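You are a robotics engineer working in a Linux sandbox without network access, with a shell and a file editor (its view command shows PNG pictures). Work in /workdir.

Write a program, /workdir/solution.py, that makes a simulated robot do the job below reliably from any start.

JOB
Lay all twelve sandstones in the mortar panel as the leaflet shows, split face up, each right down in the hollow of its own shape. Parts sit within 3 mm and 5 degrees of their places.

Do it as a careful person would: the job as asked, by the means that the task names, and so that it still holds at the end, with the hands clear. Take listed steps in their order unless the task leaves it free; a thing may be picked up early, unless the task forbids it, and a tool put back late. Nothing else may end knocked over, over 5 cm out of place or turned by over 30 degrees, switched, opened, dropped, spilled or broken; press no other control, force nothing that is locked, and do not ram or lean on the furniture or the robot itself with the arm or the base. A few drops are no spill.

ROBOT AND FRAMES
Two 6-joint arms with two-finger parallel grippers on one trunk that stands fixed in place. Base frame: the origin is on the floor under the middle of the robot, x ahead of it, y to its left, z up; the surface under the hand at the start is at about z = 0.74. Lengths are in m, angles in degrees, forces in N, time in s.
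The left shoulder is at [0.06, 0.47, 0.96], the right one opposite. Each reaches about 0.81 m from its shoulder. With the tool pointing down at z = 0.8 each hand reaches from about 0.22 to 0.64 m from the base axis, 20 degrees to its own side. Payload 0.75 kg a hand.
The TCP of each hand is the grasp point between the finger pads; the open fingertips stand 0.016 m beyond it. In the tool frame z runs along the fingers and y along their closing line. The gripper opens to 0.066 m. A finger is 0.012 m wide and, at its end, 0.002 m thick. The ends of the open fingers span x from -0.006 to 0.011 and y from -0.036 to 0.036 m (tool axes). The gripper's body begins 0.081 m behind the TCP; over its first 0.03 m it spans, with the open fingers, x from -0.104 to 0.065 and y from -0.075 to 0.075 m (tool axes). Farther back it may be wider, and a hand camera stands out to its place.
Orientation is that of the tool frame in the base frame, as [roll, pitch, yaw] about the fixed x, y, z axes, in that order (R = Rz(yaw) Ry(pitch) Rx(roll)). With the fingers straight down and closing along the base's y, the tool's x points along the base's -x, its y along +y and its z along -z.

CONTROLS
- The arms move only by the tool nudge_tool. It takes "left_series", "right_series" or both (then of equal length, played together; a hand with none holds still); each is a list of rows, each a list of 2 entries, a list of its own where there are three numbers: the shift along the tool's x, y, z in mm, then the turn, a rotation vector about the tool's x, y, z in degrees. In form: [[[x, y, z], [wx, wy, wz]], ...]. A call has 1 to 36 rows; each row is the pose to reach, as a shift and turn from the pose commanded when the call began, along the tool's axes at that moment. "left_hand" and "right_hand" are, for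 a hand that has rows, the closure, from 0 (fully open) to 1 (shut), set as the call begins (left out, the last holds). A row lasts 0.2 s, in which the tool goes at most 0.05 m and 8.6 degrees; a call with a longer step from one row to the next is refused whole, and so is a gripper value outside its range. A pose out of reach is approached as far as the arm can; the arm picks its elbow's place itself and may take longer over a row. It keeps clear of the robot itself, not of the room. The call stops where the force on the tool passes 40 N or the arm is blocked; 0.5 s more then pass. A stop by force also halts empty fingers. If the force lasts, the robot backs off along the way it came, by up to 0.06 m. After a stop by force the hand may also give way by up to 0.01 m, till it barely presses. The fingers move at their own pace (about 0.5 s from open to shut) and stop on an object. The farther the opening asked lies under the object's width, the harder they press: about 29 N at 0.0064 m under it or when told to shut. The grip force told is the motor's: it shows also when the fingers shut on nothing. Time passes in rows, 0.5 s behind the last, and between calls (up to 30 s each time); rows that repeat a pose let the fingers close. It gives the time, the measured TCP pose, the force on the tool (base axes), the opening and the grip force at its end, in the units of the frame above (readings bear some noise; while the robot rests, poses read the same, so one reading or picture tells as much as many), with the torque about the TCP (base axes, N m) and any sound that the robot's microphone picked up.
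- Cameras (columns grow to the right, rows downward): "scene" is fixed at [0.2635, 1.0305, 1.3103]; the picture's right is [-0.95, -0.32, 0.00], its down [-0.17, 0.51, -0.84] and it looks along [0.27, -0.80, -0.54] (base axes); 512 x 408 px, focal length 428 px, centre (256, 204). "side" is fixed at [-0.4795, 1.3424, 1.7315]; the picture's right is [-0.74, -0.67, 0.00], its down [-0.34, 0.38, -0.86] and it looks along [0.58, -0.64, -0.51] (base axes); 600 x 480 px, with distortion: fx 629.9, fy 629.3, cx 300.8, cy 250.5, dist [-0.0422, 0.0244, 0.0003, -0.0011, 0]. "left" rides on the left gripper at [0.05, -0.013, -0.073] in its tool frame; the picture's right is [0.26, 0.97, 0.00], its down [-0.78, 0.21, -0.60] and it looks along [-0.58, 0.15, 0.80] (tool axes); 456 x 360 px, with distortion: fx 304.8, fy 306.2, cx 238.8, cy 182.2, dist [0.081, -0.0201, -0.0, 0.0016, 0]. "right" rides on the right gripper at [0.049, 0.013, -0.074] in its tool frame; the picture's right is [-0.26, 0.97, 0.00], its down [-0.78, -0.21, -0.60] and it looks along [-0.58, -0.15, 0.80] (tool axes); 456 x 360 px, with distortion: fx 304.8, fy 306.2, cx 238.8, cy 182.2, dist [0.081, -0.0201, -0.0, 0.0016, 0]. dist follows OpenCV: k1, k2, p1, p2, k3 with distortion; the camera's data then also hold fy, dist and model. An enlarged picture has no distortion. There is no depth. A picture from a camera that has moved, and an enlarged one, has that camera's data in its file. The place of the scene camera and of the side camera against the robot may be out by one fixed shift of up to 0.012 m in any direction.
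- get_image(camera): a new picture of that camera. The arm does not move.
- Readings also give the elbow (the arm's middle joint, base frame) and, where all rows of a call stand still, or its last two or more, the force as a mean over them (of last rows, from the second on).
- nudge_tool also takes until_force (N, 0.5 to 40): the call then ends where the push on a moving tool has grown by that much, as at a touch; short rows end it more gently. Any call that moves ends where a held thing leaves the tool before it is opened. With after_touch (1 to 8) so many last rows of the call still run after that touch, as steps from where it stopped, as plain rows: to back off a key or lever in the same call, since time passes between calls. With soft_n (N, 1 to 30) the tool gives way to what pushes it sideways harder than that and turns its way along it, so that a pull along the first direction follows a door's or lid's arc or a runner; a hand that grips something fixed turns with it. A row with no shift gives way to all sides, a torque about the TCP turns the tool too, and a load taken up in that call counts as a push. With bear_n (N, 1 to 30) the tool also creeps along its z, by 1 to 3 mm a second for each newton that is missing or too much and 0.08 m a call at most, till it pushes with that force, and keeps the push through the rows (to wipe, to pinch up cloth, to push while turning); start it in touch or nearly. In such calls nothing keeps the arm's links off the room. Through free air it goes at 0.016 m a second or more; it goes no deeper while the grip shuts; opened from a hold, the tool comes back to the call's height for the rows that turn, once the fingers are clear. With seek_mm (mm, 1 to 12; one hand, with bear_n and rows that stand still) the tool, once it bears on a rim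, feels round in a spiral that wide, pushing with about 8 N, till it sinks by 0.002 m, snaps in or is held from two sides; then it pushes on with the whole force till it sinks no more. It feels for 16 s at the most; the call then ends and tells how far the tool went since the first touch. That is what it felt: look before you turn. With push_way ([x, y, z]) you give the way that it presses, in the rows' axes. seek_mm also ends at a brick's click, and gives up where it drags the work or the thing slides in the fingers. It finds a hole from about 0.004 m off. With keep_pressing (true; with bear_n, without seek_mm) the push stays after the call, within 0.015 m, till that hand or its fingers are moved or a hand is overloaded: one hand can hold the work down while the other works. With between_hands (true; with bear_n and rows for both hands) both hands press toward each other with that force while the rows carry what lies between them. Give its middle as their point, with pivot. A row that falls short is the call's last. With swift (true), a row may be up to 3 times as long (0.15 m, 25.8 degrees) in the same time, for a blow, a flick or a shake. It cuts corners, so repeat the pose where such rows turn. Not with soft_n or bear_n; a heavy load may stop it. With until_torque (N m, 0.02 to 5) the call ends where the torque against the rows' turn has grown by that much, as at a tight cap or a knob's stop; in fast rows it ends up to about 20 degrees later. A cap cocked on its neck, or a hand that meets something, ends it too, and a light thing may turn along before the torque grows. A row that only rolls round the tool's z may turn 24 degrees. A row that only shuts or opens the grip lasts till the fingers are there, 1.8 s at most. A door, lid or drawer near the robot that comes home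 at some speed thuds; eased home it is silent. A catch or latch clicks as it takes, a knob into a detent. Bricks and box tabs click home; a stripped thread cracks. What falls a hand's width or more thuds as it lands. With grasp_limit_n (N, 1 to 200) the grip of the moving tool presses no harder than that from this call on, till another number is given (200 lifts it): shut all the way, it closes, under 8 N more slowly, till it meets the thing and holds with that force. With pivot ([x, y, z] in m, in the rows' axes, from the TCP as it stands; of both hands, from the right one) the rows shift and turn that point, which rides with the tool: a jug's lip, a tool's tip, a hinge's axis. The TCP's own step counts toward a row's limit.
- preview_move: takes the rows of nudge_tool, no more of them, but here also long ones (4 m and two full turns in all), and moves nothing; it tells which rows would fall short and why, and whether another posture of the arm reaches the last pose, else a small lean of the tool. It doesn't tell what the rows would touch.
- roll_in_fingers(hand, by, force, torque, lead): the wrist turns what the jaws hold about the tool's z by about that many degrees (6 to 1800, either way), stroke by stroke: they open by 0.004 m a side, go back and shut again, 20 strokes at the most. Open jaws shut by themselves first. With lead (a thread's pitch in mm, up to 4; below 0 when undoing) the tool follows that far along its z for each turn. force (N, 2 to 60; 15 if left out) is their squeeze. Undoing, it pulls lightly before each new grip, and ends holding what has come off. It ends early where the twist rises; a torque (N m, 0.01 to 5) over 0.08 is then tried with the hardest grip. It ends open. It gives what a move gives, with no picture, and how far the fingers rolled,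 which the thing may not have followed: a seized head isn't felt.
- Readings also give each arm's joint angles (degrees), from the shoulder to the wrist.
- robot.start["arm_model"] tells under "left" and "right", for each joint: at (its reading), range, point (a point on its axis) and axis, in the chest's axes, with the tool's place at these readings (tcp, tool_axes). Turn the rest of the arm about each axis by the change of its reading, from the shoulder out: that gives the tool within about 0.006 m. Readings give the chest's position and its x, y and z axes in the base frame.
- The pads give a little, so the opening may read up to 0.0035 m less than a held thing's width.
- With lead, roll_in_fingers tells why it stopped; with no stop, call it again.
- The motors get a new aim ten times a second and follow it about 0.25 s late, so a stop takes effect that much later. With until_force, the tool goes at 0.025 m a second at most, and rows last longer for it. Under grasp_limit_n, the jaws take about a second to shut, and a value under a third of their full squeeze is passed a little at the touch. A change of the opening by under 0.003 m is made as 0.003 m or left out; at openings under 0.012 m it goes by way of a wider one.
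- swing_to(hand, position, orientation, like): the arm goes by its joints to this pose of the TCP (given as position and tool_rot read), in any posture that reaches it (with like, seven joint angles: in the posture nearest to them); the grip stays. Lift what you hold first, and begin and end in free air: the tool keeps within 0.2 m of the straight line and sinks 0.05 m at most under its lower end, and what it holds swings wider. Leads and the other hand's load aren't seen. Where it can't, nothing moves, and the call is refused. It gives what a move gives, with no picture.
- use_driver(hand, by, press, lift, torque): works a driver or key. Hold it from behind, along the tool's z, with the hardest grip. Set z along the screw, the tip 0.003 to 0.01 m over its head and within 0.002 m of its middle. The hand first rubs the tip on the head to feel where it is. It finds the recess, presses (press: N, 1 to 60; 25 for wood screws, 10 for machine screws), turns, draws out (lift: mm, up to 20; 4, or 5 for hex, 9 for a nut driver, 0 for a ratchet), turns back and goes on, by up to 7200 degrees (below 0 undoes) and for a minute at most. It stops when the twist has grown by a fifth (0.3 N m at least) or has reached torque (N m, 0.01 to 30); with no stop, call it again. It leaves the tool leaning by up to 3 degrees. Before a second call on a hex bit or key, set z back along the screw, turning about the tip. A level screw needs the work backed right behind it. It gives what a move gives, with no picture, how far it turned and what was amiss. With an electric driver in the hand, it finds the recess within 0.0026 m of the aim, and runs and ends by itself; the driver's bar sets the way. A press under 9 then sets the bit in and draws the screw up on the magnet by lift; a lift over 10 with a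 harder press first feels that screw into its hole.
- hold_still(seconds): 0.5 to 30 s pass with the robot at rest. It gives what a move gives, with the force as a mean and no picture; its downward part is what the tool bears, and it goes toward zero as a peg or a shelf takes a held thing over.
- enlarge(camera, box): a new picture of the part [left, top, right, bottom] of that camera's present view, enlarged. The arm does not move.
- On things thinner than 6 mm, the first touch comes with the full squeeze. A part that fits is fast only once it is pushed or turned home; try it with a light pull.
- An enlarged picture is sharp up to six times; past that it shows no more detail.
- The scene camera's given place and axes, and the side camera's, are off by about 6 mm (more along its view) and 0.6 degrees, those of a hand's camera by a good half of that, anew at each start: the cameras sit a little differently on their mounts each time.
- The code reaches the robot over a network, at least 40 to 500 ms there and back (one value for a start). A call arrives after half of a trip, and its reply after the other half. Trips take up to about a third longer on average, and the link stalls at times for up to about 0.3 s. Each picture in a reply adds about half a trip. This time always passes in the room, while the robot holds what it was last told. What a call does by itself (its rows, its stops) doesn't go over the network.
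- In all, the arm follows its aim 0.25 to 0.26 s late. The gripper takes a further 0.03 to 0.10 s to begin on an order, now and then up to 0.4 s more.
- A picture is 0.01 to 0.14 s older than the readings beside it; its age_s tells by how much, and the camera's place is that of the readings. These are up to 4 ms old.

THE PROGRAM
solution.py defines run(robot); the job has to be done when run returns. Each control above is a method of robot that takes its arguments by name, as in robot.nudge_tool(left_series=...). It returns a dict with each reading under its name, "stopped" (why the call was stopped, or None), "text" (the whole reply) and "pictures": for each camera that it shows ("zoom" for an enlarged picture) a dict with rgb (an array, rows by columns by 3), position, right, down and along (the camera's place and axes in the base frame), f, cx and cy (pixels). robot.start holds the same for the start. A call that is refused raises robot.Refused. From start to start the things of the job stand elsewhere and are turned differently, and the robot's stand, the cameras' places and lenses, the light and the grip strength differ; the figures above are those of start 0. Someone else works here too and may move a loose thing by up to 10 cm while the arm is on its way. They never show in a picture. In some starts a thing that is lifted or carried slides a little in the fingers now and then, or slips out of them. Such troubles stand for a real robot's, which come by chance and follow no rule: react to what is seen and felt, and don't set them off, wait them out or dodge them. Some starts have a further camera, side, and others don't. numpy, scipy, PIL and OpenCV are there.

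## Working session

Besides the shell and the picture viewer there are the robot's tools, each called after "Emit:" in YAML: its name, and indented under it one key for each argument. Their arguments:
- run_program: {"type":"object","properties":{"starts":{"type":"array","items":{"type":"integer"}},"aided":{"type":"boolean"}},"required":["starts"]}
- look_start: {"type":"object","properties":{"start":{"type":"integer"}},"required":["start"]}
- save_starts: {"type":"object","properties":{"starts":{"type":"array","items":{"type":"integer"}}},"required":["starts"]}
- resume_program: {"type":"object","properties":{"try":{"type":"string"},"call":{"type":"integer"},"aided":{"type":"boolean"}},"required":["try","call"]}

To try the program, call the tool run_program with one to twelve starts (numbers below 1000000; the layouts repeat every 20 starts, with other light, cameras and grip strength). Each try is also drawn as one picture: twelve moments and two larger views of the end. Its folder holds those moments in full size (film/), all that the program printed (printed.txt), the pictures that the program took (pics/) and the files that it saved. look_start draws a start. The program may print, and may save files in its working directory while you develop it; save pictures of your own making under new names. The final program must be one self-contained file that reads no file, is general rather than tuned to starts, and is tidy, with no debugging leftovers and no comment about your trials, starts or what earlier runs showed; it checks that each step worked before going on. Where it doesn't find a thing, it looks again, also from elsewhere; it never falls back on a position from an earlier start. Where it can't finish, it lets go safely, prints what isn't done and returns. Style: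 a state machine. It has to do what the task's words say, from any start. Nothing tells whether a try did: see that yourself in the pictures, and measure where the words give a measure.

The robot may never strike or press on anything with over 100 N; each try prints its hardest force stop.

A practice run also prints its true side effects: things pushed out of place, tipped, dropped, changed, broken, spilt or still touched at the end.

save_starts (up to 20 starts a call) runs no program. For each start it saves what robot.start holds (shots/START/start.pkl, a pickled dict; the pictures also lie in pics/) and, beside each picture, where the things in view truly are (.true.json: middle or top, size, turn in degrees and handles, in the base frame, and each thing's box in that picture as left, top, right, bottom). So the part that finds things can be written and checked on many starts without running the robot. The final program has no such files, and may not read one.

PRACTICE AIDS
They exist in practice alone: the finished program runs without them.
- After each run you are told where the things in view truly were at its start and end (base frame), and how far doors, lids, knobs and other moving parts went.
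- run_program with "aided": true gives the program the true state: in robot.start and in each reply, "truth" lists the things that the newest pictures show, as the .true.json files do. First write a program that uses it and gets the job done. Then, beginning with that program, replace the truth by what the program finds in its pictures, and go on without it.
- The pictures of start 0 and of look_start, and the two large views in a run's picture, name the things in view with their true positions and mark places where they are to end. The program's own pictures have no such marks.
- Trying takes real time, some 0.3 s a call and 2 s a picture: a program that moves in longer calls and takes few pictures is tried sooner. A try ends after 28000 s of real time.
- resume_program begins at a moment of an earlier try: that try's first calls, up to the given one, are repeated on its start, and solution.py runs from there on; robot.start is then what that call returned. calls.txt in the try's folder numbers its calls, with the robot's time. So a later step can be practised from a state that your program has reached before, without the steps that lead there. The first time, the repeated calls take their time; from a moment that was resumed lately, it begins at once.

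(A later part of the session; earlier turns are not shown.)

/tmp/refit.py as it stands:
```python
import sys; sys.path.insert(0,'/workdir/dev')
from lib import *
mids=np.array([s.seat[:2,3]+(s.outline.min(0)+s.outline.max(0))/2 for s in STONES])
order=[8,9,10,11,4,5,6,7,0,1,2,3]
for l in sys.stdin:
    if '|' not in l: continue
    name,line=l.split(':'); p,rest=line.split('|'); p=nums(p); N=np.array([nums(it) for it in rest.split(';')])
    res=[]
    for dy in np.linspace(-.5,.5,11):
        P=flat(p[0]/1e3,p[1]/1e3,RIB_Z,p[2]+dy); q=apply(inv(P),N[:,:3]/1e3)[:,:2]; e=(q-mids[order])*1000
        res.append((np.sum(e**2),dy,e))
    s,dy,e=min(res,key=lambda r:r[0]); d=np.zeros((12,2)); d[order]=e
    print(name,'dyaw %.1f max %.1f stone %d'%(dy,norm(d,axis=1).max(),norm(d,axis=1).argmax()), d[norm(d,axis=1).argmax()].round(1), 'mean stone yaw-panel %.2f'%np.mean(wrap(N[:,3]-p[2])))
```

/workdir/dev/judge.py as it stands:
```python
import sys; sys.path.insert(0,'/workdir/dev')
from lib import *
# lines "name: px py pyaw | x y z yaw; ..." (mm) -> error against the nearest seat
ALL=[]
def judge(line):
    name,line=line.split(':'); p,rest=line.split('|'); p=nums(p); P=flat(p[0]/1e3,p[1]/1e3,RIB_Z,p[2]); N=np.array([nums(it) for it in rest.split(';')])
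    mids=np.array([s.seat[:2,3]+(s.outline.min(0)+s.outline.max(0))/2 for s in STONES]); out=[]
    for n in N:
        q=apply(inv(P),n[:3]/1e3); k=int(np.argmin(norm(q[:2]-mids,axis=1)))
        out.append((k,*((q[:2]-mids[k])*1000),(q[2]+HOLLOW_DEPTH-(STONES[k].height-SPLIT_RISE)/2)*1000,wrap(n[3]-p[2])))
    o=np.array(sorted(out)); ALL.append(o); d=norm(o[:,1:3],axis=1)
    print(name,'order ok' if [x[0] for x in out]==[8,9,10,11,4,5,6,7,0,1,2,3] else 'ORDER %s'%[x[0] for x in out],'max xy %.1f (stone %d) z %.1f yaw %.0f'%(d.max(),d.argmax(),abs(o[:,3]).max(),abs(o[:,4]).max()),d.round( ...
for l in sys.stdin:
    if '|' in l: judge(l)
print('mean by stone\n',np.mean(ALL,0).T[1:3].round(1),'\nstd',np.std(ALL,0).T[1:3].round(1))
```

Emit:
run_program:
  starts: [82,83,84,85,89,90,91,92,96,97,98,99]

```text
start 82: the program ran to its end; ended at 1485 s after 596 calls; force stops 0; side effects: none; picture: runs/041_start82/film.png
truly, at the start (base frame, m): mortar panel middle [0.5, 0.18, 0.753], turned -90.0 degrees; orange sandstone middle [0.392, -0.276, 0.764], turned -149.0 degrees; cream sandstone middle [0.52, 0.637, 0.764], turned 167.0 degrees; brown sandstone middle [0.616, -0.181, 0.765], turned 9.0 degrees; yellow sandstone middle [0.624, 0.597, 0.764], turned -95.0 degrees; beige sandstone middle [0.506, -0.247, 0.764], turned -171.0 degrees; red sandstone middle [0.511, -0.075, 0.765], turned -101.0 degrees; yellow sandstone middle [0.34, 0.572, 0.752], turned 137.0 degrees; cream sandstone middle [0.624, 0.472, 0.764], turned 85.0 degrees; brown sandstone middle [0.605, -0.086, 0.765], turned 60.0 degrees; yellow sandstone middle [0.355, 0.476, 0.758], turned 23.0 degrees; beige sandstone middle [0.532, 0.472, 0.764], turned 92.0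 degrees; orange sandstone middle [0.417, -0.132, 0.765], turned 177.0 degrees; second stone board middle [0.53, -0.155, 0.746], turned -90.0 degrees; teal t-shirt middle [0.445, -0.448, 0.762], its own corners (two of the hem, then the upper outer ends) [[0.468, -0.499, 0.743], [0.439, -0.444, 0.742], [0.507, -0.416, 0.741], [0.33, -0.492, 0.741]], the middle of its top edge [0.41, -0.403, 0.742], 22% lying open
truly, at the end (base frame, m): mortar panel middle [0.5, 0.18, 0.753], turned -90.0 degrees; orange sandstone middle [0.444, 0.289, 0.765], turned -90.0 degrees; cream sandstone middle [0.445, 0.21, 0.765], turned -90.0 degrees; brown sandstone middle [0.445, 0.135, 0.766], turned -89.0 degrees; yellow sandstone middle [0.445, 0.057, 0.765], turned -90.0 degrees; beige sandstone middle [0.504, 0.304, 0.765], turned -90.0 degrees; red sandstone middle [0.504, 0.22, 0.766], turned -90.0 degrees; yellow sandstone middle [0.505, 0.133, 0.765], turned -89.0 degrees; cream sandstone middle [0.505, 0.063, 0.765], turned -90.0 degrees; brown sandstone middle [0.559, 0.297, 0.766], turned -90.0 degrees; yellow sandstone middle [0.558, 0.222, 0.765], turned -90.0 degrees; beige sandstone middle [0.558, 0.135, 0.765], turned -90.0 degrees; orange sandstone middle [0.559, 0.052, 0.766], turned -90.0 degrees; teal t-shirt middle [0.445, -0.448, 0.762], its own corners (two of the hem, then the upper outer ends) [[0.468, -0.499, 0.743], [0.439, -0.444, 0.742], [0.507, -0.416, 0.741], [0.33, -0.492, 0.741]], the middle of its top edge [0.41, -0.403, 0.742], 22% lying open; first stone board middle [0.532, 0.534, 0.746], turned -90.0 degrees
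All twelve stones are laid.

start 83: the program ran to its end; ended at 1532 s after 658 calls; force stops 0; side effects: none; picture: runs/041_start83/film.png
truly, at the start (base frame, m): mortar panel middle [0.486, 0.139, 0.753], turned 17.0 degrees; orange sandstone middle [0.416, -0.201, 0.764], turned -2.0 degrees; cream sandstone middle [0.507, 0.518, 0.764], turned 6.0 degrees; brown sandstone middle [0.66, -0.247, 0.764], turned -4.0 degrees; yellow sandstone middle [0.632, 0.606, 0.764], turned -112.0 degrees; beige sandstone middle [0.549, -0.242, 0.764], turned -16.0 degrees; red sandstone middle [0.52, -0.105, 0.765], turned -96.0 degrees; yellow sandstone middle [0.381, 0.545, 0.76], turned 153.0 degrees; cream sandstone middle [0.626, 0.496, 0.764], turned -179.0 degrees; brown sandstone middle [0.652, -0.101, 0.765], turned -24.0 degrees; yellow sandstone middle [0.342, 0.422, 0.752], turned -72.0 degrees; beige sandstone middle [0.517, 0.425, 0.764], turned -170.0 degrees; orange sandstone middle [0.435, -0.091, 0.765], turned -12.0 degrees; second stone board middle [0.517, -0.167, 0.746], turned -93.0 degrees; teal t-shirt middle [0.445, -0.448, 0.762], its own corners (two of the hem, then the upper outer ends) [[0.468, -0.499, 0.743], [0.439, -0.444, 0.742], [0.507, -0.416, 0.741], [0.33, -0.492, 0.741]], the middle of its top edge [0.41, -0.403, 0.742], 22% lying open
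truly, at the end (base frame, m): mortar panel middle [0.486, 0.139, 0.753], turned 17.0 degrees; orange sandstone middle [0.399, 0.057, 0.765], turned 16.0 degrees; cream sandstone middle [0.473, 0.078, 0.765], turned 16.0 degrees; brown sandstone middle [0.543, 0.099, 0.766], turned 17.0 degrees; yellow sandstone middle [0.618, 0.121, 0.765], turned 17.0 degrees; beige sandstone middle [0.364, 0.109, 0.765], turned 17.0 degrees; red sandstone middle [0.446, 0.132, 0.766], turned 17.0 degrees; yellow sandstone middle [0.529, 0.156, 0.765], turned 17.0 degrees; cream sandstone middle [0.596, 0.178, 0.765], turned 17.0 degrees; brown sandstone middle [0.357, 0.163, 0.766], turned 17.0 degrees; yellow sandstone middle [0.43, 0.184, 0.765], turned 17.0 degrees; beige sandstone middle [0.512, 0.208, 0.765], turned 17.0 degrees; orange sandstone middle [0.59, 0.231, 0.766], turned 17.0 degrees; teal t-shirt middle [0.445, -0.448, 0.762], its own corners (two of the hem, then the upper outer ends) [[0.468, -0.499, 0.743], [0.439, -0.444, 0.742], [0.507, -0.416, 0.741], [0.33, -0.492, 0.741]], the middle of its top edge [0.41, -0.403, 0.742], 22% lying open; first stone board middle [0.537, 0.511, 0.746], turned -87.0 degrees; second stone board middle [0.517, -0.167, 0.746], turned -93.0 degrees
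The cream stone (row 3, place 2) has slipped out of the fingers; looking for it.
The brown stone (row 3, place 3) has slipped out of the fingers; looking for it.
All twelve stones are laid.

start 84: the program ran to its end; ended at 1622 s after 642 calls; force stops 0; side effects: none; picture: runs/041_start84/film.png
truly, at the start (base frame, m): mortar panel middle [0.5, 0.115, 0.753], turned 173.0 degrees; orange sandstone middle [0.439, -0.249, 0.764], turned 18.0 degrees; cream sandstone middle [0.502, 0.595, 0.764], turned -153.0 degrees; brown sandstone middle [0.642, -0.253, 0.765], turned 74.0 degrees; yellow sandstone middle [0.664, 0.567, 0.762], turned 69.0 degrees; beige sandstone middle [0.53, -0.217, 0.764], turned 94.0 degrees; red sandstone middle [0.526, -0.107, 0.765], turned 72.0 degrees; yellow sandstone middle [0.357, 0.576, 0.761], turned -64.0 degrees; cream sandstone middle [0.587, 0.484, 0.764], turned 177.0 degrees; brown sandstone middle [0.669, -0.126, 0.765], turned 2.0 degrees; yellow sandstone middle [0.42, 0.467, 0.764], turned -13.0 degrees; beige sandstone middle [0.564, 0.414, 0.764], turned 171.0 degrees; orange sandstone middle [0.417, -0.082, 0.765], turned -119.0 degrees; second stone board middle [0.53, -0.155, 0.746], turned -90.0 degrees; teal t-shirt middle [0.445, -0.448, 0.762], its own corners (two of the hem, then the upper outer ends) [[0.468, -0.499, 0.743], [0.439, -0.444, 0.742], [0.507, -0.416, 0.741], [0.33, -0.492, 0.741]], the middle of its top edge [0.41, -0.403, 0.742], 22% lying open
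truly, at the end (base frame, m): mortar panel middle [0.5, 0.115, 0.753], turned 173.0 degrees; orange sandstone middle [0.614, 0.155, 0.765], turned 173.0 degrees; cream sandstone middle [0.536, 0.166, 0.765], turned 173.0 degrees; brown sandstone middle [0.463, 0.173, 0.766], turned 173.0 degrees; yellow sandstone middle [0.385, 0.183, 0.765], turned 171.0 degrees; beige sandstone middle [0.624, 0.095, 0.765], turned 173.0 degrees; red sandstone middle [0.54, 0.106, 0.766], turned 173.0 degrees; yellow sandstone middle [0.453, 0.117, 0.765], turned 173.0 degrees; cream sandstone middle [0.384, 0.123, 0.765], turned 173.0 degrees; brown sandstone middle [0.611, 0.042, 0.766], turned 173.0 degrees; yellow sandstone middle [0.535, 0.052, 0.765], turned 173.0 degrees; beige sandstone middle [0.448, 0.063, 0.765], turned 173.0 degrees; orange sandstone middle [0.369, 0.072, 0.766], turned 173.0 degrees; teal t-shirt middle [0.445, -0.448, 0.762], its own corners (two of the hem, then the upper outer ends) [[0.468, -0.499, 0.743], [0.439, -0.444, 0.742], [0.507, -0.416, 0.741], [0.33, -0.492, 0.741]], the middle of its top edge [0.41, -0.403, 0.742], 22% lying open; first stone board middle [0.51, 0.506, 0.746], turned -93.0 degrees
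The beige stone (row 2, place 1) has slipped out of the fingers; looking for it.
All twelve stones are laid.

start 85: the program ran to its end; ended at 1554 s after 642 calls; force stops 0; side effects: none; picture: runs/041_start85/film.png
truly, at the start (base frame, m): mortar panel middle [0.48, 0.217, 0.753], turned 174.0 degrees; orange sandstone middle [0.418, -0.209, 0.764], turned 51.0 degrees; cream sandstone middle [0.52, 0.573, 0.764], turned 90.0 degrees; brown sandstone middle [0.651, -0.157, 0.765], turned -179.0 degrees; yellow sandstone middle [0.634, 0.553, 0.764], turned 78.0 degrees; beige sandstone middle [0.533, -0.23, 0.764], turned -76.0 degrees; red sandstone middle [0.555, -0.071, 0.765], turned -90.0 degrees; yellow sandstone middle [0.414, 0.522, 0.764], turned -26.0 degrees; cream sandstone middle [0.596, 0.395, 0.764], turned -22.0 degrees; brown sandstone middle [0.63, -0.072, 0.765], turned -83.0 degrees; yellow sandstone middle [0.362, 0.422, 0.759], turned 42.0 degrees; beige sandstone middle [0.475, 0.43, 0.764], turned 1.0 degrees; orange sandstone middle [0.447, -0.083, 0.765], turned -92.0 degrees; second stone board middle [0.542, -0.14, 0.746], turned -87.0 degrees; teal t-shirt middle [0.445, -0.448, 0.762], its own corners (two of the hem, then the upper outer ends) [[0.469, -0.498, 0.743], [0.439, -0.444, 0.742], [0.507, -0.415, 0.741], [0.33, -0.492, 0.741]], the middle of its top edge [0.41, -0.402, 0.742], 22% lying open
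truly, at the end (base frame, m): mortar panel middle [0.48, 0.217, 0.753], turned 174.0 degrees; orange sandstone middle [0.591, 0.26, 0.765], turned 174.0 degrees; cream sandstone middle [0.515, 0.267, 0.765], turned 175.0 degrees; brown sandstone middle [0.44, 0.277, 0.766], turned 175.0 degrees; yellow sandstone middle [0.362, 0.282, 0.765], turned 174.0 degrees; beige sandstone middle [0.602, 0.2, 0.765], turned 174.0 degrees; red sandstone middle [0.519, 0.209, 0.766], turned 174.0 degrees; yellow sandstone middle [0.432, 0.217, 0.765], turned 175.0 degrees; cream sandstone middle [0.362, 0.225, 0.765], turned 174.0 degrees; brown sandstone middle [0.59, 0.147, 0.766], turned 174.0 degrees; yellow sandstone middle [0.515, 0.155, 0.765], turned 174.0 degrees; beige sandstone middle [0.428, 0.164, 0.765], turned 174.0 degrees; orange sandstone middle [0.347, 0.171, 0.766], turned 175.0 degrees; teal t-shirt middle [0.445, -0.448, 0.762], its own corners (two of the hem, then the upper outer ends) [[0.469, -0.498, 0.743], [0.439, -0.444, 0.742], [0.507, -0.415, 0.741], [0.33, -0.492, 0.741]], the middle of its top edge [0.41, -0.402, 0.742], 22% lying open; first stone board middle [0.523, 0.51, 0.746], turned -87.0 degrees
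The orange stone (row 3, place 1) has slipped out of the fingers; looking for it.
All twelve stones are laid.

start 89: the program ran to its end; ended at 1444 s after 608 calls; force stops 0; side effects: none; picture: runs/041_start89/film.png
truly, at the start (base frame, m): mortar panel middle [0.5, 0.18, 0.753], turned -90.0 degrees; orange sandstone middle [0.47, -0.265, 0.764], turned 165.0 degrees; cream sandstone middle [0.461, 0.593, 0.764], turned -178.0 degrees; brown sandstone middle [0.656, -0.181, 0.765], turned 72.0 degrees; yellow sandstone middle [0.558, 0.595, 0.764], turned 156.0 degrees; beige sandstone middle [0.56, -0.268, 0.764], turned -86.0 degrees; red sandstone middle [0.517, -0.096, 0.765], turned -87.0 degrees; yellow sandstone middle [0.357, 0.599, 0.752], turned -79.0 degrees; cream sandstone middle [0.622, 0.453, 0.764], turned 85.0 degrees; brown sandstone middle [0.627, -0.078, 0.765], turned 40.0 degrees; yellow sandstone middle [0.424, 0.425, 0.764], turned -7.0 degrees; beige sandstone middle [0.528, 0.477, 0.764], turned 85.0 degrees; orange sandstone middle [0.426, -0.105, 0.765], turned -89.0 degrees; second stone board middle [0.523, -0.158, 0.746], turned -84.0 degrees; teal t-shirt middle [0.445, -0.448, 0.762], its own corners (two of the hem, then the upper outer ends) [[0.468, -0.499, 0.743], [0.439, -0.444, 0.742], [0.507, -0.416, 0.741], [0.33, -0.492, 0.741]], the middle of its top edge [0.41, -0.403, 0.742], 22% lying open
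truly, at the end (base frame, m): mortar panel middle [0.5, 0.18, 0.753], turned -90.0 degrees; orange sandstone middle [0.445, 0.288, 0.765], turned -90.0 degrees; cream sandstone middle [0.446, 0.209, 0.765], turned -91.0 degrees; brown sandstone middle [0.446, 0.136, 0.766], turned -90.0 degrees; yellow sandstone middle [0.445, 0.057, 0.765], turned -90.0 degrees; beige sandstone middle [0.504, 0.305, 0.765], turned -91.0 degrees; red sandstone middle [0.505, 0.221, 0.766], turned -90.0 degrees; yellow sandstone middle [0.506, 0.134, 0.765], turned -90.0 degrees; cream sandstone middle [0.506, 0.064, 0.765], turned -90.0 degrees; brown sandstone middle [0.558, 0.299, 0.766], turned -90.0 degrees; yellow sandstone middle [0.558, 0.222, 0.765], turned -90.0 degrees; beige sandstone middle [0.56, 0.134, 0.765], turned -90.0 degrees; orange sandstone middle [0.559, 0.054, 0.766], turned -90.0 degrees; teal t-shirt middle [0.445, -0.448, 0.762], its own corners (two of the hem, then the upper outer ends) [[0.468, -0.499, 0.743], [0.439, -0.444, 0.742], [0.507, -0.416, 0.741], [0.33, -0.492, 0.741]], the middle of its top edge [0.41, -0.403, 0.742], 22% lying open; first stone board middle [0.53, 0.515, 0.746], turned -90.0 degrees; second stone board middle [0.523, -0.158, 0.746], turned -84.0 degrees
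The yellow stone (row 1, place 2) has slipped out of the fingers; looking for it.
The orange stone (row 3, place 1) has slipped out of the fingers; looking for it.
All twelve stones are laid.

start 90: the program ran to its end; ended at 1593 s after 672 calls; force stops 0; side effects: none; picture: runs/041_start90/film.png
truly, at the start (base frame, m): mortar panel middle [0.491, 0.19, 0.753], turned -5.0 degrees; orange sandstone middle [0.414, -0.274, 0.764], turned 65.0 degrees; cream sandstone middle [0.489, 0.559, 0.764], turned 115.0 degrees; brown sandstone middle [0.622, -0.217, 0.765], turned -88.0 degrees; yellow sandstone middle [0.624, 0.498, 0.764], turned -170.0 degrees; beige sandstone middle [0.55, -0.255, 0.764], turned -86.0 degrees; red sandstone middle [0.508, -0.084, 0.765], turned -90.0 degrees; yellow sandstone middle [0.356, 0.526, 0.76], turned 32.0 degrees; cream sandstone middle [0.65, 0.364, 0.76], turned -166.0 degrees; brown sandstone middle [0.611, -0.089, 0.765], turned -29.0 degrees; yellow sandstone middle [0.395, 0.434, 0.764], turned -112.0 degrees; beige sandstone middle [0.51, 0.404, 0.764], turned -97.0 degrees; orange sandstone middle [0.427, -0.135, 0.765], turned 87.0 degrees; second stone board middle [0.53, -0.155, 0.746], turned -90.0 degrees; teal t-shirt middle [0.445, -0.448, 0.762], its own corners (two of the hem, then the upper outer ends) [[0.469, -0.498, 0.743], [0.439, -0.444, 0.742], [0.507, -0.415, 0.741], [0.33, -0.492, 0.741]], the middle of its top edge [0.41, -0.402, 0.742], 22% lying open
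truly, at the end (base frame, m): mortar panel middle [0.491, 0.19, 0.753], turned -5.0 degrees; orange sandstone middle [0.378, 0.144, 0.765], turned -5.0 degrees; cream sandstone middle [0.456, 0.139, 0.765], turned -6.0 degrees; brown sandstone middle [0.531, 0.133, 0.766], turned -5.0 degrees; yellow sandstone middle [0.609, 0.124, 0.765], turned -5.0 degrees; beige sandstone middle [0.368, 0.204, 0.765], turned -5.0 degrees; red sandstone middle [0.451, 0.198, 0.766], turned -5.0 degrees; yellow sandstone middle [0.538, 0.191, 0.765], turned -5.0 degrees; cream sandstone middle [0.609, 0.184, 0.765], turned -5.0 degrees; brown sandstone middle [0.379, 0.259, 0.766], turned -5.0 degrees; yellow sandstone middle [0.455, 0.253, 0.765], turned -5.0 degrees; beige sandstone middle [0.541, 0.245, 0.765], turned -5.0 degrees; orange sandstone middle [0.623, 0.238, 0.766], turned -5.0 degrees; teal t-shirt middle [0.445, -0.448, 0.762], its own corners (two of the hem, then the upper outer ends) [[0.469, -0.498, 0.743], [0.439, -0.444, 0.742], [0.507, -0.415, 0.741], [0.33, -0.492, 0.741]], the middle of its top edge [0.41, -0.402, 0.742], 22% lying open; first stone board middle [0.517, 0.497, 0.746], turned -86.0 degrees
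The cream stone (row 3, place 2) has slipped out of the fingers; looking for it.
All twelve stones are laid.

start 91: the program ran to its end; ended at 1415 s after 596 calls; force stops 0; side effects: none; picture: runs/041_start91/film.png
truly, at the start (base frame, m): mortar panel middle [0.475, 0.21, 0.753], turned -5.0 degrees; orange sandstone middle [0.413, -0.19, 0.764], turned -177.0 degrees; cream sandstone middle [0.536, 0.57, 0.764], turned 86.0 degrees; brown sandstone middle [0.651, -0.264, 0.765], turned 128.0 degrees; yellow sandstone middle [0.654, 0.587, 0.764], turned -109.0 degrees; beige sandstone middle [0.51, -0.266, 0.764], turned -165.0 degrees; red sandstone middle [0.517, -0.091, 0.765], turned -90.0 degrees; yellow sandstone middle [0.408, 0.56, 0.764], turned -168.0 degrees; cream sandstone middle [0.622, 0.471, 0.764], turned 159.0 degrees; brown sandstone middle [0.628, -0.075, 0.765], turned 28.0 degrees; yellow sandstone middle [0.374, 0.472, 0.761], turned -16.0 degrees; beige sandstone middle [0.486, 0.418, 0.764], turned -144.0 degrees; orange sandstone middle [0.425, -0.096, 0.765], turned -92.0 degrees; second stone board middle [0.52, -0.153, 0.746], turned -87.0 degrees; teal t-shirt middle [0.445, -0.448, 0.762], its own corners (two of the hem, then the upper outer ends) [[0.468, -0.499, 0.743], [0.439, -0.444, 0.742], [0.507, -0.416, 0.741], [0.33, -0.492, 0.741]], the middle of its top edge [0.41, -0.403, 0.742], 22% lying open
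truly, at the end (base frame, m): mortar panel middle [0.475, 0.21, 0.753], turned -5.0 degrees; orange sandstone middle [0.361, 0.166, 0.765], turned -6.0 degrees; cream sandstone middle [0.44, 0.158, 0.765], turned -6.0 degrees; brown sandstone middle [0.513, 0.153, 0.766], turned -5.0 degrees; yellow sandstone middle [0.592, 0.145, 0.765], turned -5.0 degrees; beige sandstone middle [0.35, 0.228, 0.765], turned -5.0 degrees; red sandstone middle [0.435, 0.218, 0.766], turned -5.0 degrees; yellow sandstone middle [0.521, 0.212, 0.765], turned -5.0 degrees; cream sandstone middle [0.592, 0.204, 0.765], turned -6.0 degrees; brown sandstone middle [0.363, 0.281, 0.766], turned -5.0 degrees; yellow sandstone middle [0.439, 0.274, 0.765], turned -5.0 degrees; beige sandstone middle [0.525, 0.264, 0.765], turned -5.0 degrees; orange sandstone middle [0.607, 0.258, 0.766], turned -5.0 degrees; teal t-shirt middle [0.445, -0.448, 0.762], its own corners (two of the hem, then the upper outer ends) [[0.468, -0.499, 0.743], [0.439, -0.444, 0.742], [0.507, -0.416, 0.741], [0.33, -0.492, 0.741]], the middle of its top edge [0.41, -0.403, 0.742], 22% lying open; first stone board middle [0.535, 0.507, 0.746], turned -91.0 degrees; second stone board middle [0.52, -0.153, 0.746], turned -87.0 degrees
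The orange stone (row 3, place 1) has slipped out of the fingers; looking for it.
All twelve stones are laid.

start 92: the program ran to its end; ended at 1406 s after 606 calls; force stops 0; side effects: none; picture: runs/041_start92/film.png
truly, at the start (base frame, m): mortar panel middle [0.455, 0.135, 0.753], turned -159.0 degrees; orange sandstone middle [0.409, -0.295, 0.764], turned 30.0 degrees; cream sandstone middle [0.53, 0.509, 0.764], turned 88.0 degrees; brown sandstone middle [0.624, -0.309, 0.765], turned -172.0 degrees; yellow sandstone middle [0.664, 0.524, 0.764], turned 115.0 degrees; beige sandstone middle [0.523, -0.247, 0.764], turned 84.0 degrees; red sandstone middle [0.536, -0.146, 0.765], turned -91.0 degrees; yellow sandstone middle [0.374, 0.544, 0.761], turned -123.0 degrees; cream sandstone middle [0.632, 0.402, 0.764], turned -57.0 degrees; brown sandstone middle [0.644, -0.111, 0.765], turned -8.0 degrees; yellow sandstone middle [0.377, 0.382, 0.761], turned -177.0 degrees; beige sandstone middle [0.499, 0.371, 0.764], turned 176.0 degrees; orange sandstone middle [0.407, -0.141, 0.765], turned 56.0 degrees; second stone board middle [0.538, -0.209, 0.746], turned -88.0 degrees; first stone board middle [0.53, 0.446, 0.746], turned -89.0 degrees; teal t-shirt middle [0.445, -0.498, 0.762], its own corners (two of the hem, then the upper outer ends) [[0.469, -0.548, 0.743], [0.44, -0.494, 0.742], [0.507, -0.465, 0.741], [0.33, -0.542, 0.741]], the middle of its top edge [0.41, -0.452, 0.742], 22% lying open
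truly, at the end (base frame, m): mortar panel middle [0.455, 0.135, 0.753], turned -159.0 degrees; orange sandstone middle [0.537, 0.226, 0.765], turned -159.0 degrees; cream sandstone middle [0.462, 0.196, 0.765], turned -159.0 degrees; brown sandstone middle [0.394, 0.168, 0.766], turned -159.0 degrees; yellow sandstone middle [0.322, 0.143, 0.765], turned -159.0 degrees; beige sandstone middle [0.573, 0.176, 0.765], turned -159.0 degrees; red sandstone middle [0.494, 0.145, 0.766], turned -159.0 degrees; yellow sandstone middle [0.413, 0.113, 0.765], turned -159.0 degrees; cream sandstone middle [0.348, 0.089, 0.765], turned -159.0 degrees; brown sandstone middle [0.585, 0.123, 0.766], turned -159.0 degrees; yellow sandstone middle [0.514, 0.095, 0.765], turned -159.0 degrees; beige sandstone middle [0.432, 0.064, 0.765], turned -159.0 degrees; orange sandstone middle [0.358, 0.033, 0.766], turned -159.0 degrees; teal t-shirt middle [0.445, -0.498, 0.762], its own corners (two of the hem, then the upper outer ends) [[0.469, -0.548, 0.743], [0.44, -0.494, 0.742], [0.507, -0.465, 0.741], [0.33, -0.542, 0.741]], the middle of its top edge [0.41, -0.452, 0.742], 22% lying open; first stone board middle [0.53, 0.446, 0.746], turned -89.0 degrees; second stone board middle [0.538, -0.209, 0.746], turned -88.0 degrees
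All twelve stones are laid.

start 96: the program ran to its end; ended at 1905 s after 695 calls; force stops 0; side effects: none; picture: runs/041_start96/film.png
truly, at the start (base frame, m): mortar panel middle [0.503, 0.18, 0.753], turned -92.0 degrees; orange sandstone middle [0.384, -0.262, 0.764], turned 65.0 degrees; cream sandstone middle [0.51, 0.58, 0.764], turned 55.0 degrees; brown sandstone middle [0.669, -0.187, 0.765], turned -12.0 degrees; yellow sandstone middle [0.679, 0.631, 0.762], turned -138.0 degrees; beige sandstone middle [0.489, -0.256, 0.764], turned 94.0 degrees; red sandstone middle [0.53, -0.092, 0.765], turned -93.0 degrees; yellow sandstone middle [0.406, 0.57, 0.764], turned 24.0 degrees; cream sandstone middle [0.636, 0.483, 0.764], turned -72.0 degrees; brown sandstone middle [0.622, -0.092, 0.765], turned -86.0 degrees; yellow sandstone middle [0.411, 0.479, 0.764], turned -129.0 degrees; beige sandstone middle [0.54, 0.457, 0.764], turned 96.0 degrees; orange sandstone middle [0.46, -0.139, 0.765], turned 161.0 degrees; second stone board middle [0.53, -0.155, 0.746], turned -90.0 degrees; teal t-shirt middle [0.445, -0.448, 0.762], its own corners (two of the hem, then the upper outer ends) [[0.469, -0.498, 0.743], [0.439, -0.444, 0.742], [0.507, -0.415, 0.741], [0.33, -0.492, 0.741]], the middle of its top edge [0.41, -0.402, 0.742], 22% lying open
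truly, at the end (base frame, m): mortar panel middle [0.503, 0.18, 0.753], turned -92.0 degrees; orange sandstone middle [0.452, 0.289, 0.765], turned -92.0 degrees; cream sandstone middle [0.451, 0.211, 0.765], turned -92.0 degrees; brown sandstone middle [0.448, 0.136, 0.766], turned -92.0 degrees; yellow sandstone middle [0.447, 0.058, 0.765], turned -91.0 degrees; beige sandstone middle [0.511, 0.304, 0.765], turned -92.0 degrees; red sandstone middle [0.509, 0.22, 0.766], turned -91.0 degrees; yellow sandstone middle [0.508, 0.133, 0.765], turned -91.0 degrees; cream sandstone middle [0.505, 0.064, 0.765], turned -91.0 degrees; brown sandstone middle [0.564, 0.297, 0.766], turned -92.0 degrees; yellow sandstone middle [0.562, 0.219, 0.765], turned -92.0 degrees; beige sandstone middle [0.56, 0.134, 0.765], turned -92.0 degrees; orange sandstone middle [0.56, 0.051, 0.766], turned -92.0 degrees; teal t-shirt middle [0.445, -0.448, 0.762], its own corners (two of the hem, then the upper outer ends) [[0.469, -0.498, 0.743], [0.439, -0.444, 0.742], [0.507, -0.415, 0.741], [0.33, -0.492, 0.741]], the middle of its top edge [0.41, -0.402, 0.742], 22% lying open; first stone board middle [0.536, 0.52, 0.746], turned -86.0 degrees; second stone board middle [0.53, -0.155, 0.746], turned -90.0 degrees
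All twelve stones are laid.

start 97: the program ran to its end; ended at 1420 s after 557 calls; force stops 0; side effects: none; picture: runs/041_start97/film.png
truly, at the start (base frame, m): mortar panel middle [0.5, 0.18, 0.753], turned -90.0 degrees; orange sandstone middle [0.394, -0.276, 0.764], turned -125.0 degrees; cream sandstone middle [0.498, 0.584, 0.764], turned 90.0 degrees; brown sandstone middle [0.624, -0.278, 0.765], turned -137.0 degrees; yellow sandstone middle [0.59, 0.588, 0.764], turned -92.0 degrees; beige sandstone middle [0.523, -0.149, 0.764], turned 43.0 degrees; red sandstone middle [0.525, -0.064, 0.765], turned -17.0 degrees; yellow sandstone middle [0.33, 0.619, 0.759], turned -165.0 degrees; cream sandstone middle [0.648, 0.497, 0.764], turned 20.0 degrees; brown sandstone middle [0.649, -0.134, 0.765], turned -125.0 degrees; yellow sandstone middle [0.408, 0.527, 0.764], turned -174.0 degrees; beige sandstone middle [0.53, 0.448, 0.764], turned -65.0 degrees; orange sandstone middle [0.413, -0.078, 0.765], turned -29.0 degrees; second stone board middle [0.53, -0.155, 0.746], turned -90.0 degrees; teal t-shirt middle [0.445, -0.448, 0.762], its own corners (two of the hem, then the upper outer ends) [[0.468, -0.499, 0.743], [0.439, -0.444, 0.742], [0.507, -0.416, 0.741], [0.33, -0.492, 0.741]], the middle of its top edge [0.41, -0.403, 0.742], 22% lying open
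truly, at the end (base frame, m): mortar panel middle [0.5, 0.18, 0.753], turned -90.0 degrees; orange sandstone middle [0.445, 0.288, 0.765], turned -90.0 degrees; cream sandstone middle [0.446, 0.208, 0.765], turned -90.0 degrees; brown sandstone middle [0.445, 0.135, 0.766], turned -90.0 degrees; yellow sandstone middle [0.446, 0.056, 0.765], turned -90.0 degrees; beige sandstone middle [0.504, 0.304, 0.765], turned -90.0 degrees; red sandstone middle [0.503, 0.219, 0.766], turned -90.0 degrees; yellow sandstone middle [0.504, 0.133, 0.765], turned -89.0 degrees; cream sandstone middle [0.505, 0.064, 0.765], turned -90.0 degrees; brown sandstone middle [0.558, 0.298, 0.766], turned -90.0 degrees; yellow sandstone middle [0.559, 0.221, 0.765], turned -90.0 degrees; beige sandstone middle [0.558, 0.135, 0.765], turned -90.0 degrees; orange sandstone middle [0.559, 0.052, 0.766], turned -90.0 degrees; teal t-shirt middle [0.445, -0.448, 0.762], its own corners (two of the hem, then the upper outer ends) [[0.468, -0.499, 0.743], [0.439, -0.444, 0.742], [0.507, -0.416, 0.741], [0.33, -0.492, 0.741]], the middle of its top edge [0.41, -0.403, 0.742], 22% lying open; first stone board middle [0.501, 0.521, 0.746], turned -87.0 degrees
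All twelve stones are laid.

start 98: the program ran to its end; ended at 1589 s after 635 calls; force stops 0; side effects: none; picture: runs/041_start98/film.png
truly, at the start (base frame, m): mortar panel middle [0.457, 0.282, 0.753], turned -30.0 degrees; orange sandstone middle [0.41, -0.149, 0.764], turned 84.0 degrees; cream sandstone middle [0.521, 0.705, 0.764], turned 87.0 degrees; brown sandstone middle [0.66, -0.174, 0.765], turned -74.0 degrees; yellow sandstone middle [0.635, 0.748, 0.764], turned 160.0 degrees; beige sandstone middle [0.496, -0.158, 0.764], turned 91.0 degrees; red sandstone middle [0.53, 0.007, 0.765], turned -93.0 degrees; yellow sandstone middle [0.353, 0.693, 0.758], turned 19.0 degrees; cream sandstone middle [0.629, 0.53, 0.764], turned -18.0 degrees; brown sandstone middle [0.598, 0.046, 0.765], turned -107.0 degrees; yellow sandstone middle [0.39, 0.541, 0.764], turned -159.0 degrees; beige sandstone middle [0.467, 0.621, 0.764], turned -175.0 degrees; orange sandstone middle [0.438, 0.007, 0.765], turned -95.0 degrees; sandstone leaflet middle [0.795, 0.29, 0.873], turned -92.0 degrees; second stone board middle [0.53, -0.055, 0.746], turned -90.0 degrees; first stone board middle [0.52, 0.643, 0.746], turned -90.0 degrees
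truly, at the end (base frame, m): mortar panel middle [0.457, 0.282, 0.753], turned -30.0 degrees; orange sandstone middle [0.335, 0.289, 0.765], turned -30.0 degrees; cream sandstone middle [0.404, 0.251, 0.765], turned -29.0 degrees; brown sandstone middle [0.468, 0.214, 0.766], turned -30.0 degrees; yellow sandstone middle [0.536, 0.174, 0.765], turned -30.0 degrees; beige sandstone middle [0.35, 0.348, 0.765], turned -30.0 degrees; red sandstone middle [0.424, 0.306, 0.766], turned -29.0 degrees; yellow sandstone middle [0.499, 0.265, 0.765], turned -30.0 degrees; cream sandstone middle [0.56, 0.229, 0.765], turned -30.0 degrees; brown sandstone middle [0.383, 0.392, 0.766], turned -29.0 degrees; yellow sandstone middle [0.451, 0.354, 0.765], turned -30.0 degrees; beige sandstone middle [0.525, 0.313, 0.765], turned -30.0 degrees; orange sandstone middle [0.595, 0.271, 0.766], turned -31.0 degrees; teal t-shirt middle [0.445, -0.348, 0.762], its own corners (two of the hem, then the upper outer ends) [[0.468, -0.399, 0.743], [0.439, -0.344, 0.742], [0.507, -0.316, 0.741], [0.33, -0.392, 0.741]], the middle of its top edge [0.41, -0.303, 0.742], 22% lying open; first stone board middle [0.52, 0.643, 0.746], turned -90.0 degrees
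All twelve stones are laid.

start 99: the program ran to its end; ended at 1662 s after 615 calls; force stops 0; side effects: none; picture: runs/041_start99/film.png
truly, at the start (base frame, m): mortar panel middle [0.493, 0.133, 0.753], turned 10.0 degrees; orange sandstone middle [0.412, -0.296, 0.764], turned 25.0 degrees; cream sandstone middle [0.539, 0.538, 0.764], turned 86.0 degrees; brown sandstone middle [0.657, -0.315, 0.765], turned 69.0 degrees; yellow sandstone middle [0.63, 0.537, 0.764], turned -96.0 degrees; beige sandstone middle [0.56, -0.298, 0.764], turned -146.0 degrees; red sandstone middle [0.531, -0.155, 0.765], turned -108.0 degrees; yellow sandstone middle [0.453, 0.504, 0.764], turned -162.0 degrees; cream sandstone middle [0.652, 0.401, 0.764], turned 48.0 degrees; brown sandstone middle [0.618, -0.112, 0.765], turned -80.0 degrees; yellow sandstone middle [0.346, 0.382, 0.752], turned -3.0 degrees; beige sandstone middle [0.479, 0.401, 0.764], turned 163.0 degrees; orange sandstone middle [0.416, -0.142, 0.765], turned 103.0 degrees; second stone board middle [0.53, -0.205, 0.746], turned -90.0 degrees
truly, at the end (base frame, m): mortar panel middle [0.493, 0.133, 0.753], turned 10.0 degrees; orange sandstone middle [0.396, 0.06, 0.765], turned 10.0 degrees; cream sandstone middle [0.475, 0.075, 0.765], turned 10.0 degrees; brown sandstone middle [0.547, 0.088, 0.766], turned 11.0 degrees; yellow sandstone middle [0.625, 0.1, 0.765], turned 10.0 degrees; beige sandstone middle [0.37, 0.115, 0.765], turned 10.0 degrees; red sandstone middle [0.452, 0.131, 0.766], turned 10.0 degrees; yellow sandstone middle [0.538, 0.147, 0.765], turned 10.0 degrees; cream sandstone middle [0.606, 0.157, 0.765], turned 10.0 degrees; brown sandstone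 middle [0.366, 0.169, 0.766], turned 10.0 degrees; yellow sandstone middle [0.443, 0.184, 0.765], turned 10.0 degrees; beige sandstone middle [0.527, 0.198, 0.765], turned 10.0 degrees; orange sandstone middle [0.607, 0.213, 0.766], turned 10.0 degrees; teal t-shirt middle [0.445, -0.498, 0.762], its own corners (two of the hem, then the upper outer ends) [[0.469, -0.548, 0.743], [0.44, -0.494, 0.742], [0.507, -0.465, 0.741], [0.33, -0.542, 0.741]], the middle of its top edge [0.41, -0.452, 0.742], 22% lying open; first stone board middle [0.538, 0.476, 0.746], turned -91.0 degrees; second stone board middle [0.53, -0.205, 0.746], turned -90.0 degrees
All twelve stones are laid.
```

```bash
cd /workdir; cat > /tmp/j041.txt <<'E'
82: 500 180 -90 | 444 289 765 -90; 445 210 765 -90; 445 135 766 -89; 445 57 765 -90; 504 304 765 -90; 504 220 766 -90; 505 133 765 -89; 505 63 765 -90; 559 297 766 -90; 558 222 765 -90; 558 135 765 -90; 559 52 766 -90
83: 486 139 17 | 399 57 765 16; 473 78 765 16; 543 99 766 17; 618 121 765 17; 364 109 765 17; 446 132 766 17; 529 156 765 17; 596 178 765 17; 357 163 766 17; 430 184 765 17; 512 208 765 17; 590 231 766 17
84: 500 115 173 | 614 155 765 173; 536 166 765 173; 463 173 766 173; 385 183 765 171; 624 95 765 173; 540 106 766 173; 453 117 765 173; 384 123 765 173; 611 42 766 173; 535 52 765 173; 448 63 765 173; 369 72 766 173
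85: 480 217 174 | 591 260 765 174; 515 267 765 175; 440 277 766 175; 362 282 765 174; 602 200 765 174; 519 209 766 174; 432 217 765 175; 362 225 765 174; 590 147 766 174; 515 155 765 174; 428 164 765 174; 347 171 766 175
89: 500 180 -90 | 445 288 765 -90; 446 209 765 -91; 446 136 766 -90; 445 57 765 -90; 504 305 765 -91; 505 221 766 -90; 506 134 765 -90; 506 64 765 -90; 558 299 766 -90; 558 222 765 -90; 560 134 765 -90; 559 54 766 -90
90: 491 190 -5 | 378 144 765 -5; 456 139 765 -6; 531 133 766 -5; 609 124 765 -5; 368 204 765 -5; 451 198 766 -5; 538 191 765 -5; 609 184 765 -5; 379 259 766 -5; 455 253 765 -5; 541 245 765 -5; 623 238 766 -5
91: 475 210 -5 | 361 166 765 -6; 440 158 765 -6; 513 153 766 -5; 592 145 765 -5; 350 228 765 -5; 435 218 766 -5; 521 212 765 -5; 592 204 765 -6; 363 281 766 -5; 439 274 765 -5; 525 264 765 -5; 607 258 766 -5
92: 455 135 -159 | 537 226 765 -159; 462 196 765 -159; 394 168 766 -159; 322 143 765 -159; 573 176 765 -159; 494 145 766 -159; 413 113 765 -159; 348 89 765 -159; 585 123 766 -159; 514 95 765 -159; 432 64 765 -159; 358 33 766 -159
96: 503 180 -92 | 452 289 765 -92; 451 211 765 -92; 448 136 766 -92; 447 58 765 -91; 511 304 765 -92; 509 220 766 -91; 508 133 765 -91; 505 64 765 -91; 564 297 766 -92; 562 219 765 -92; 560 134 765 -92; 560 51 766 -92
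97: 500 180 -90 | 445 288 765 -90; 446 208 765 -90; 445 135 766 -90; 446 56 765 -90; 504 304 765 -90; 503 219 766 -90; 504 133 765 -89; 505 64 765 -90; 558 298 766 -90; 559 221 765 -90; 558 135 765 -90; 559 52 766 -90
98: 457 282 -30 | 335 289 765 -30; 404 251 765 -29; 468 214 766 -30; 536 174 765 -30; 350 348 765 -30; 424 306 766 -29; 499 265 765 -30; 560 229 765 -30; 383 392 766 -29; 451 354 765 -30; 525 313 765 -30; 595 271 766 -31
99: 493 133 10 | 396 60 765 10; 475 75 765 10; 547 88 766 11; 625 100 765 10; 370 115 765 10; 452 131 766 10; 538 147 765 10; 606 157 765 10; 366 169 766 10; 443 184 765 10; 527 198 765 10; 607 213 766 10
E
python dev/judge.py < /tmp/j041.txt; python /tmp/refit.py < /tmp/j041.txt; ls runs/041_start96 runs/041_start96/film
```

```text
82 order ok max xy 1.8 (stone 8) z 0.5 yaw 1 [0.5 1.4 1.3 1.  0.8 0.7 0.7 0.5 1.8 0.8 0.5 0.6]
83 order ok max xy 2.6 (stone 4) z 0.5 yaw 1 [2.  0.7 1.1 1.6 2.6 1.  0.9 0.7 1.8 0.9 2.3 2.1]
84 order ok max xy 2.3 (stone 3) z 0.5 yaw 2 [1.6 1.6 1.2 2.3 0.9 1.4 0.8 1.8 0.9 0.5 2.  1. ]
85 order ok max xy 2.7 (stone 11) z 0.5 yaw 1 [1.2 1.  0.9 0.8 1.6 0.6 1.3 1.4 2.1 1.1 1.4 2.7]
89 order ok max xy 1.8 (stone 0) z 0.5 yaw 1 [1.8 1.4 1.  1.  0.6 1.6 1.6 1.7 0.5 0.6 1.2 0.6]
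90 order ok max xy 1.6 (stone 4) z 0.5 yaw 1 [0.1 0.7 0.9 0.4 1.6 1.1 0.6 1.3 1.3 1.2 1.2 1.2]
91 order ok max xy 2.9 (stone 4) z 0.5 yaw 1 [2.  1.7 1.2 0.4 2.9 1.1 1.8 0.4 1.8 1.  2.5 0.4]
92 order ok max xy 1.8 (stone 10) z 0.5 yaw 0 [1.3 0.6 1.4 1.5 0.5 0.6 1.1 0.5 1.6 1.  1.8 1.4]
96 order ok max xy 3.1 (stone 11) z 0.5 yaw 1 [2.6 1.4 2.  2.5 0.9 0.7 2.2 1.8 0.9 1.5 1.3 3.1]
97 order ok max xy 1.6 (stone 5) z 0.5 yaw 1 [1.1 0.  1.3 1.  0.8 1.6 0.7 1.  0.5 1.5 0.5 1.5]
98 order ok max xy 3.1 (stone 2) z 0.5 yaw 1 [1.7 0.4 3.1 2.1 1.3 1.1 2.5 1.6 1.2 1.5 1.9 0.5]
99 order ok max xy 2.0 (stone 0) z 0.5 yaw 1 [2.  0.6 1.4 0.9 1.  1.4 1.5 1.5 0.6 1.7 0.8 1.9]
mean by stone
 [[-0.5 -0.3 -0.8 -0.3 -0.  -0.8 -0.  -0.3 -0.2  0.  -0.6  0.3]
 [-0.4 -0.2 -0.4  0.3 -0.1 -0.1  0.7  0.5 -0.2  0.4  0.5  0.2]] 
std [[1.  0.6 0.9 1.  0.9 0.5 0.7 0.9 1.  0.9 1.1 1. ]
 [1.2 0.8 0.9 0.9 1.2 0.6 1.  0.7 0.9 0.6 0.9 1.2]]
82 dyaw 0.1 max 1.7 stone 8 [-1.1 -1.3] mean stone yaw-panel 0.17
83 dyaw -0.5 max 1.8 stone 10 [-1.8 -0. ] mean stone yaw-panel -0.17
84 dyaw 0.2 max 2.2 stone 3 [-2.  -0.8] mean stone yaw-panel -0.17
85 dyaw 0.3 max 2.0 stone 11 [1.3 1.5] mean stone yaw-panel 0.33
89 dyaw 0.3 max 1.7 stone 5 [-1.5  0.7] mean stone yaw-panel -0.17
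90 dyaw 0.1 max 1.4 stone 4 [ 0.9 -1.1] mean stone yaw-panel -0.08
91 dyaw -0.4 max 2.3 stone 10 [-1.9  1.3] mean stone yaw-panel -0.25
92 dyaw 0.2 max 1.8 stone 11 [-1.5 -1.1] mean stone yaw-panel 0.00
96 dyaw 0.5 max 1.9 stone 11 [0.8 1.7] mean stone yaw-panel 0.33
97 dyaw 0.2 max 1.4 stone 5 [ 0.5 -1.4] mean stone yaw-panel 0.08
98 dyaw 0.4 max 2.6 stone 2 [-2.1  1.5] mean stone yaw-panel 0.17
99 dyaw 0.3 max 2.1 stone 11 [ 1.4 -1.6] mean stone yaw-panel 0.08
runs/041_start96:
calls.txt
film
film.png
pics
printed.txt
solution.py

runs/041_start96/film:
00_0s.png
01_55s.png
02_105s.png
03_186s.png
04_303s.png
05_479s.png
06_660s.png
07_913s.png
08_1128s.png
09_1386s.png
10_1622s.png
11_1905s.png
```

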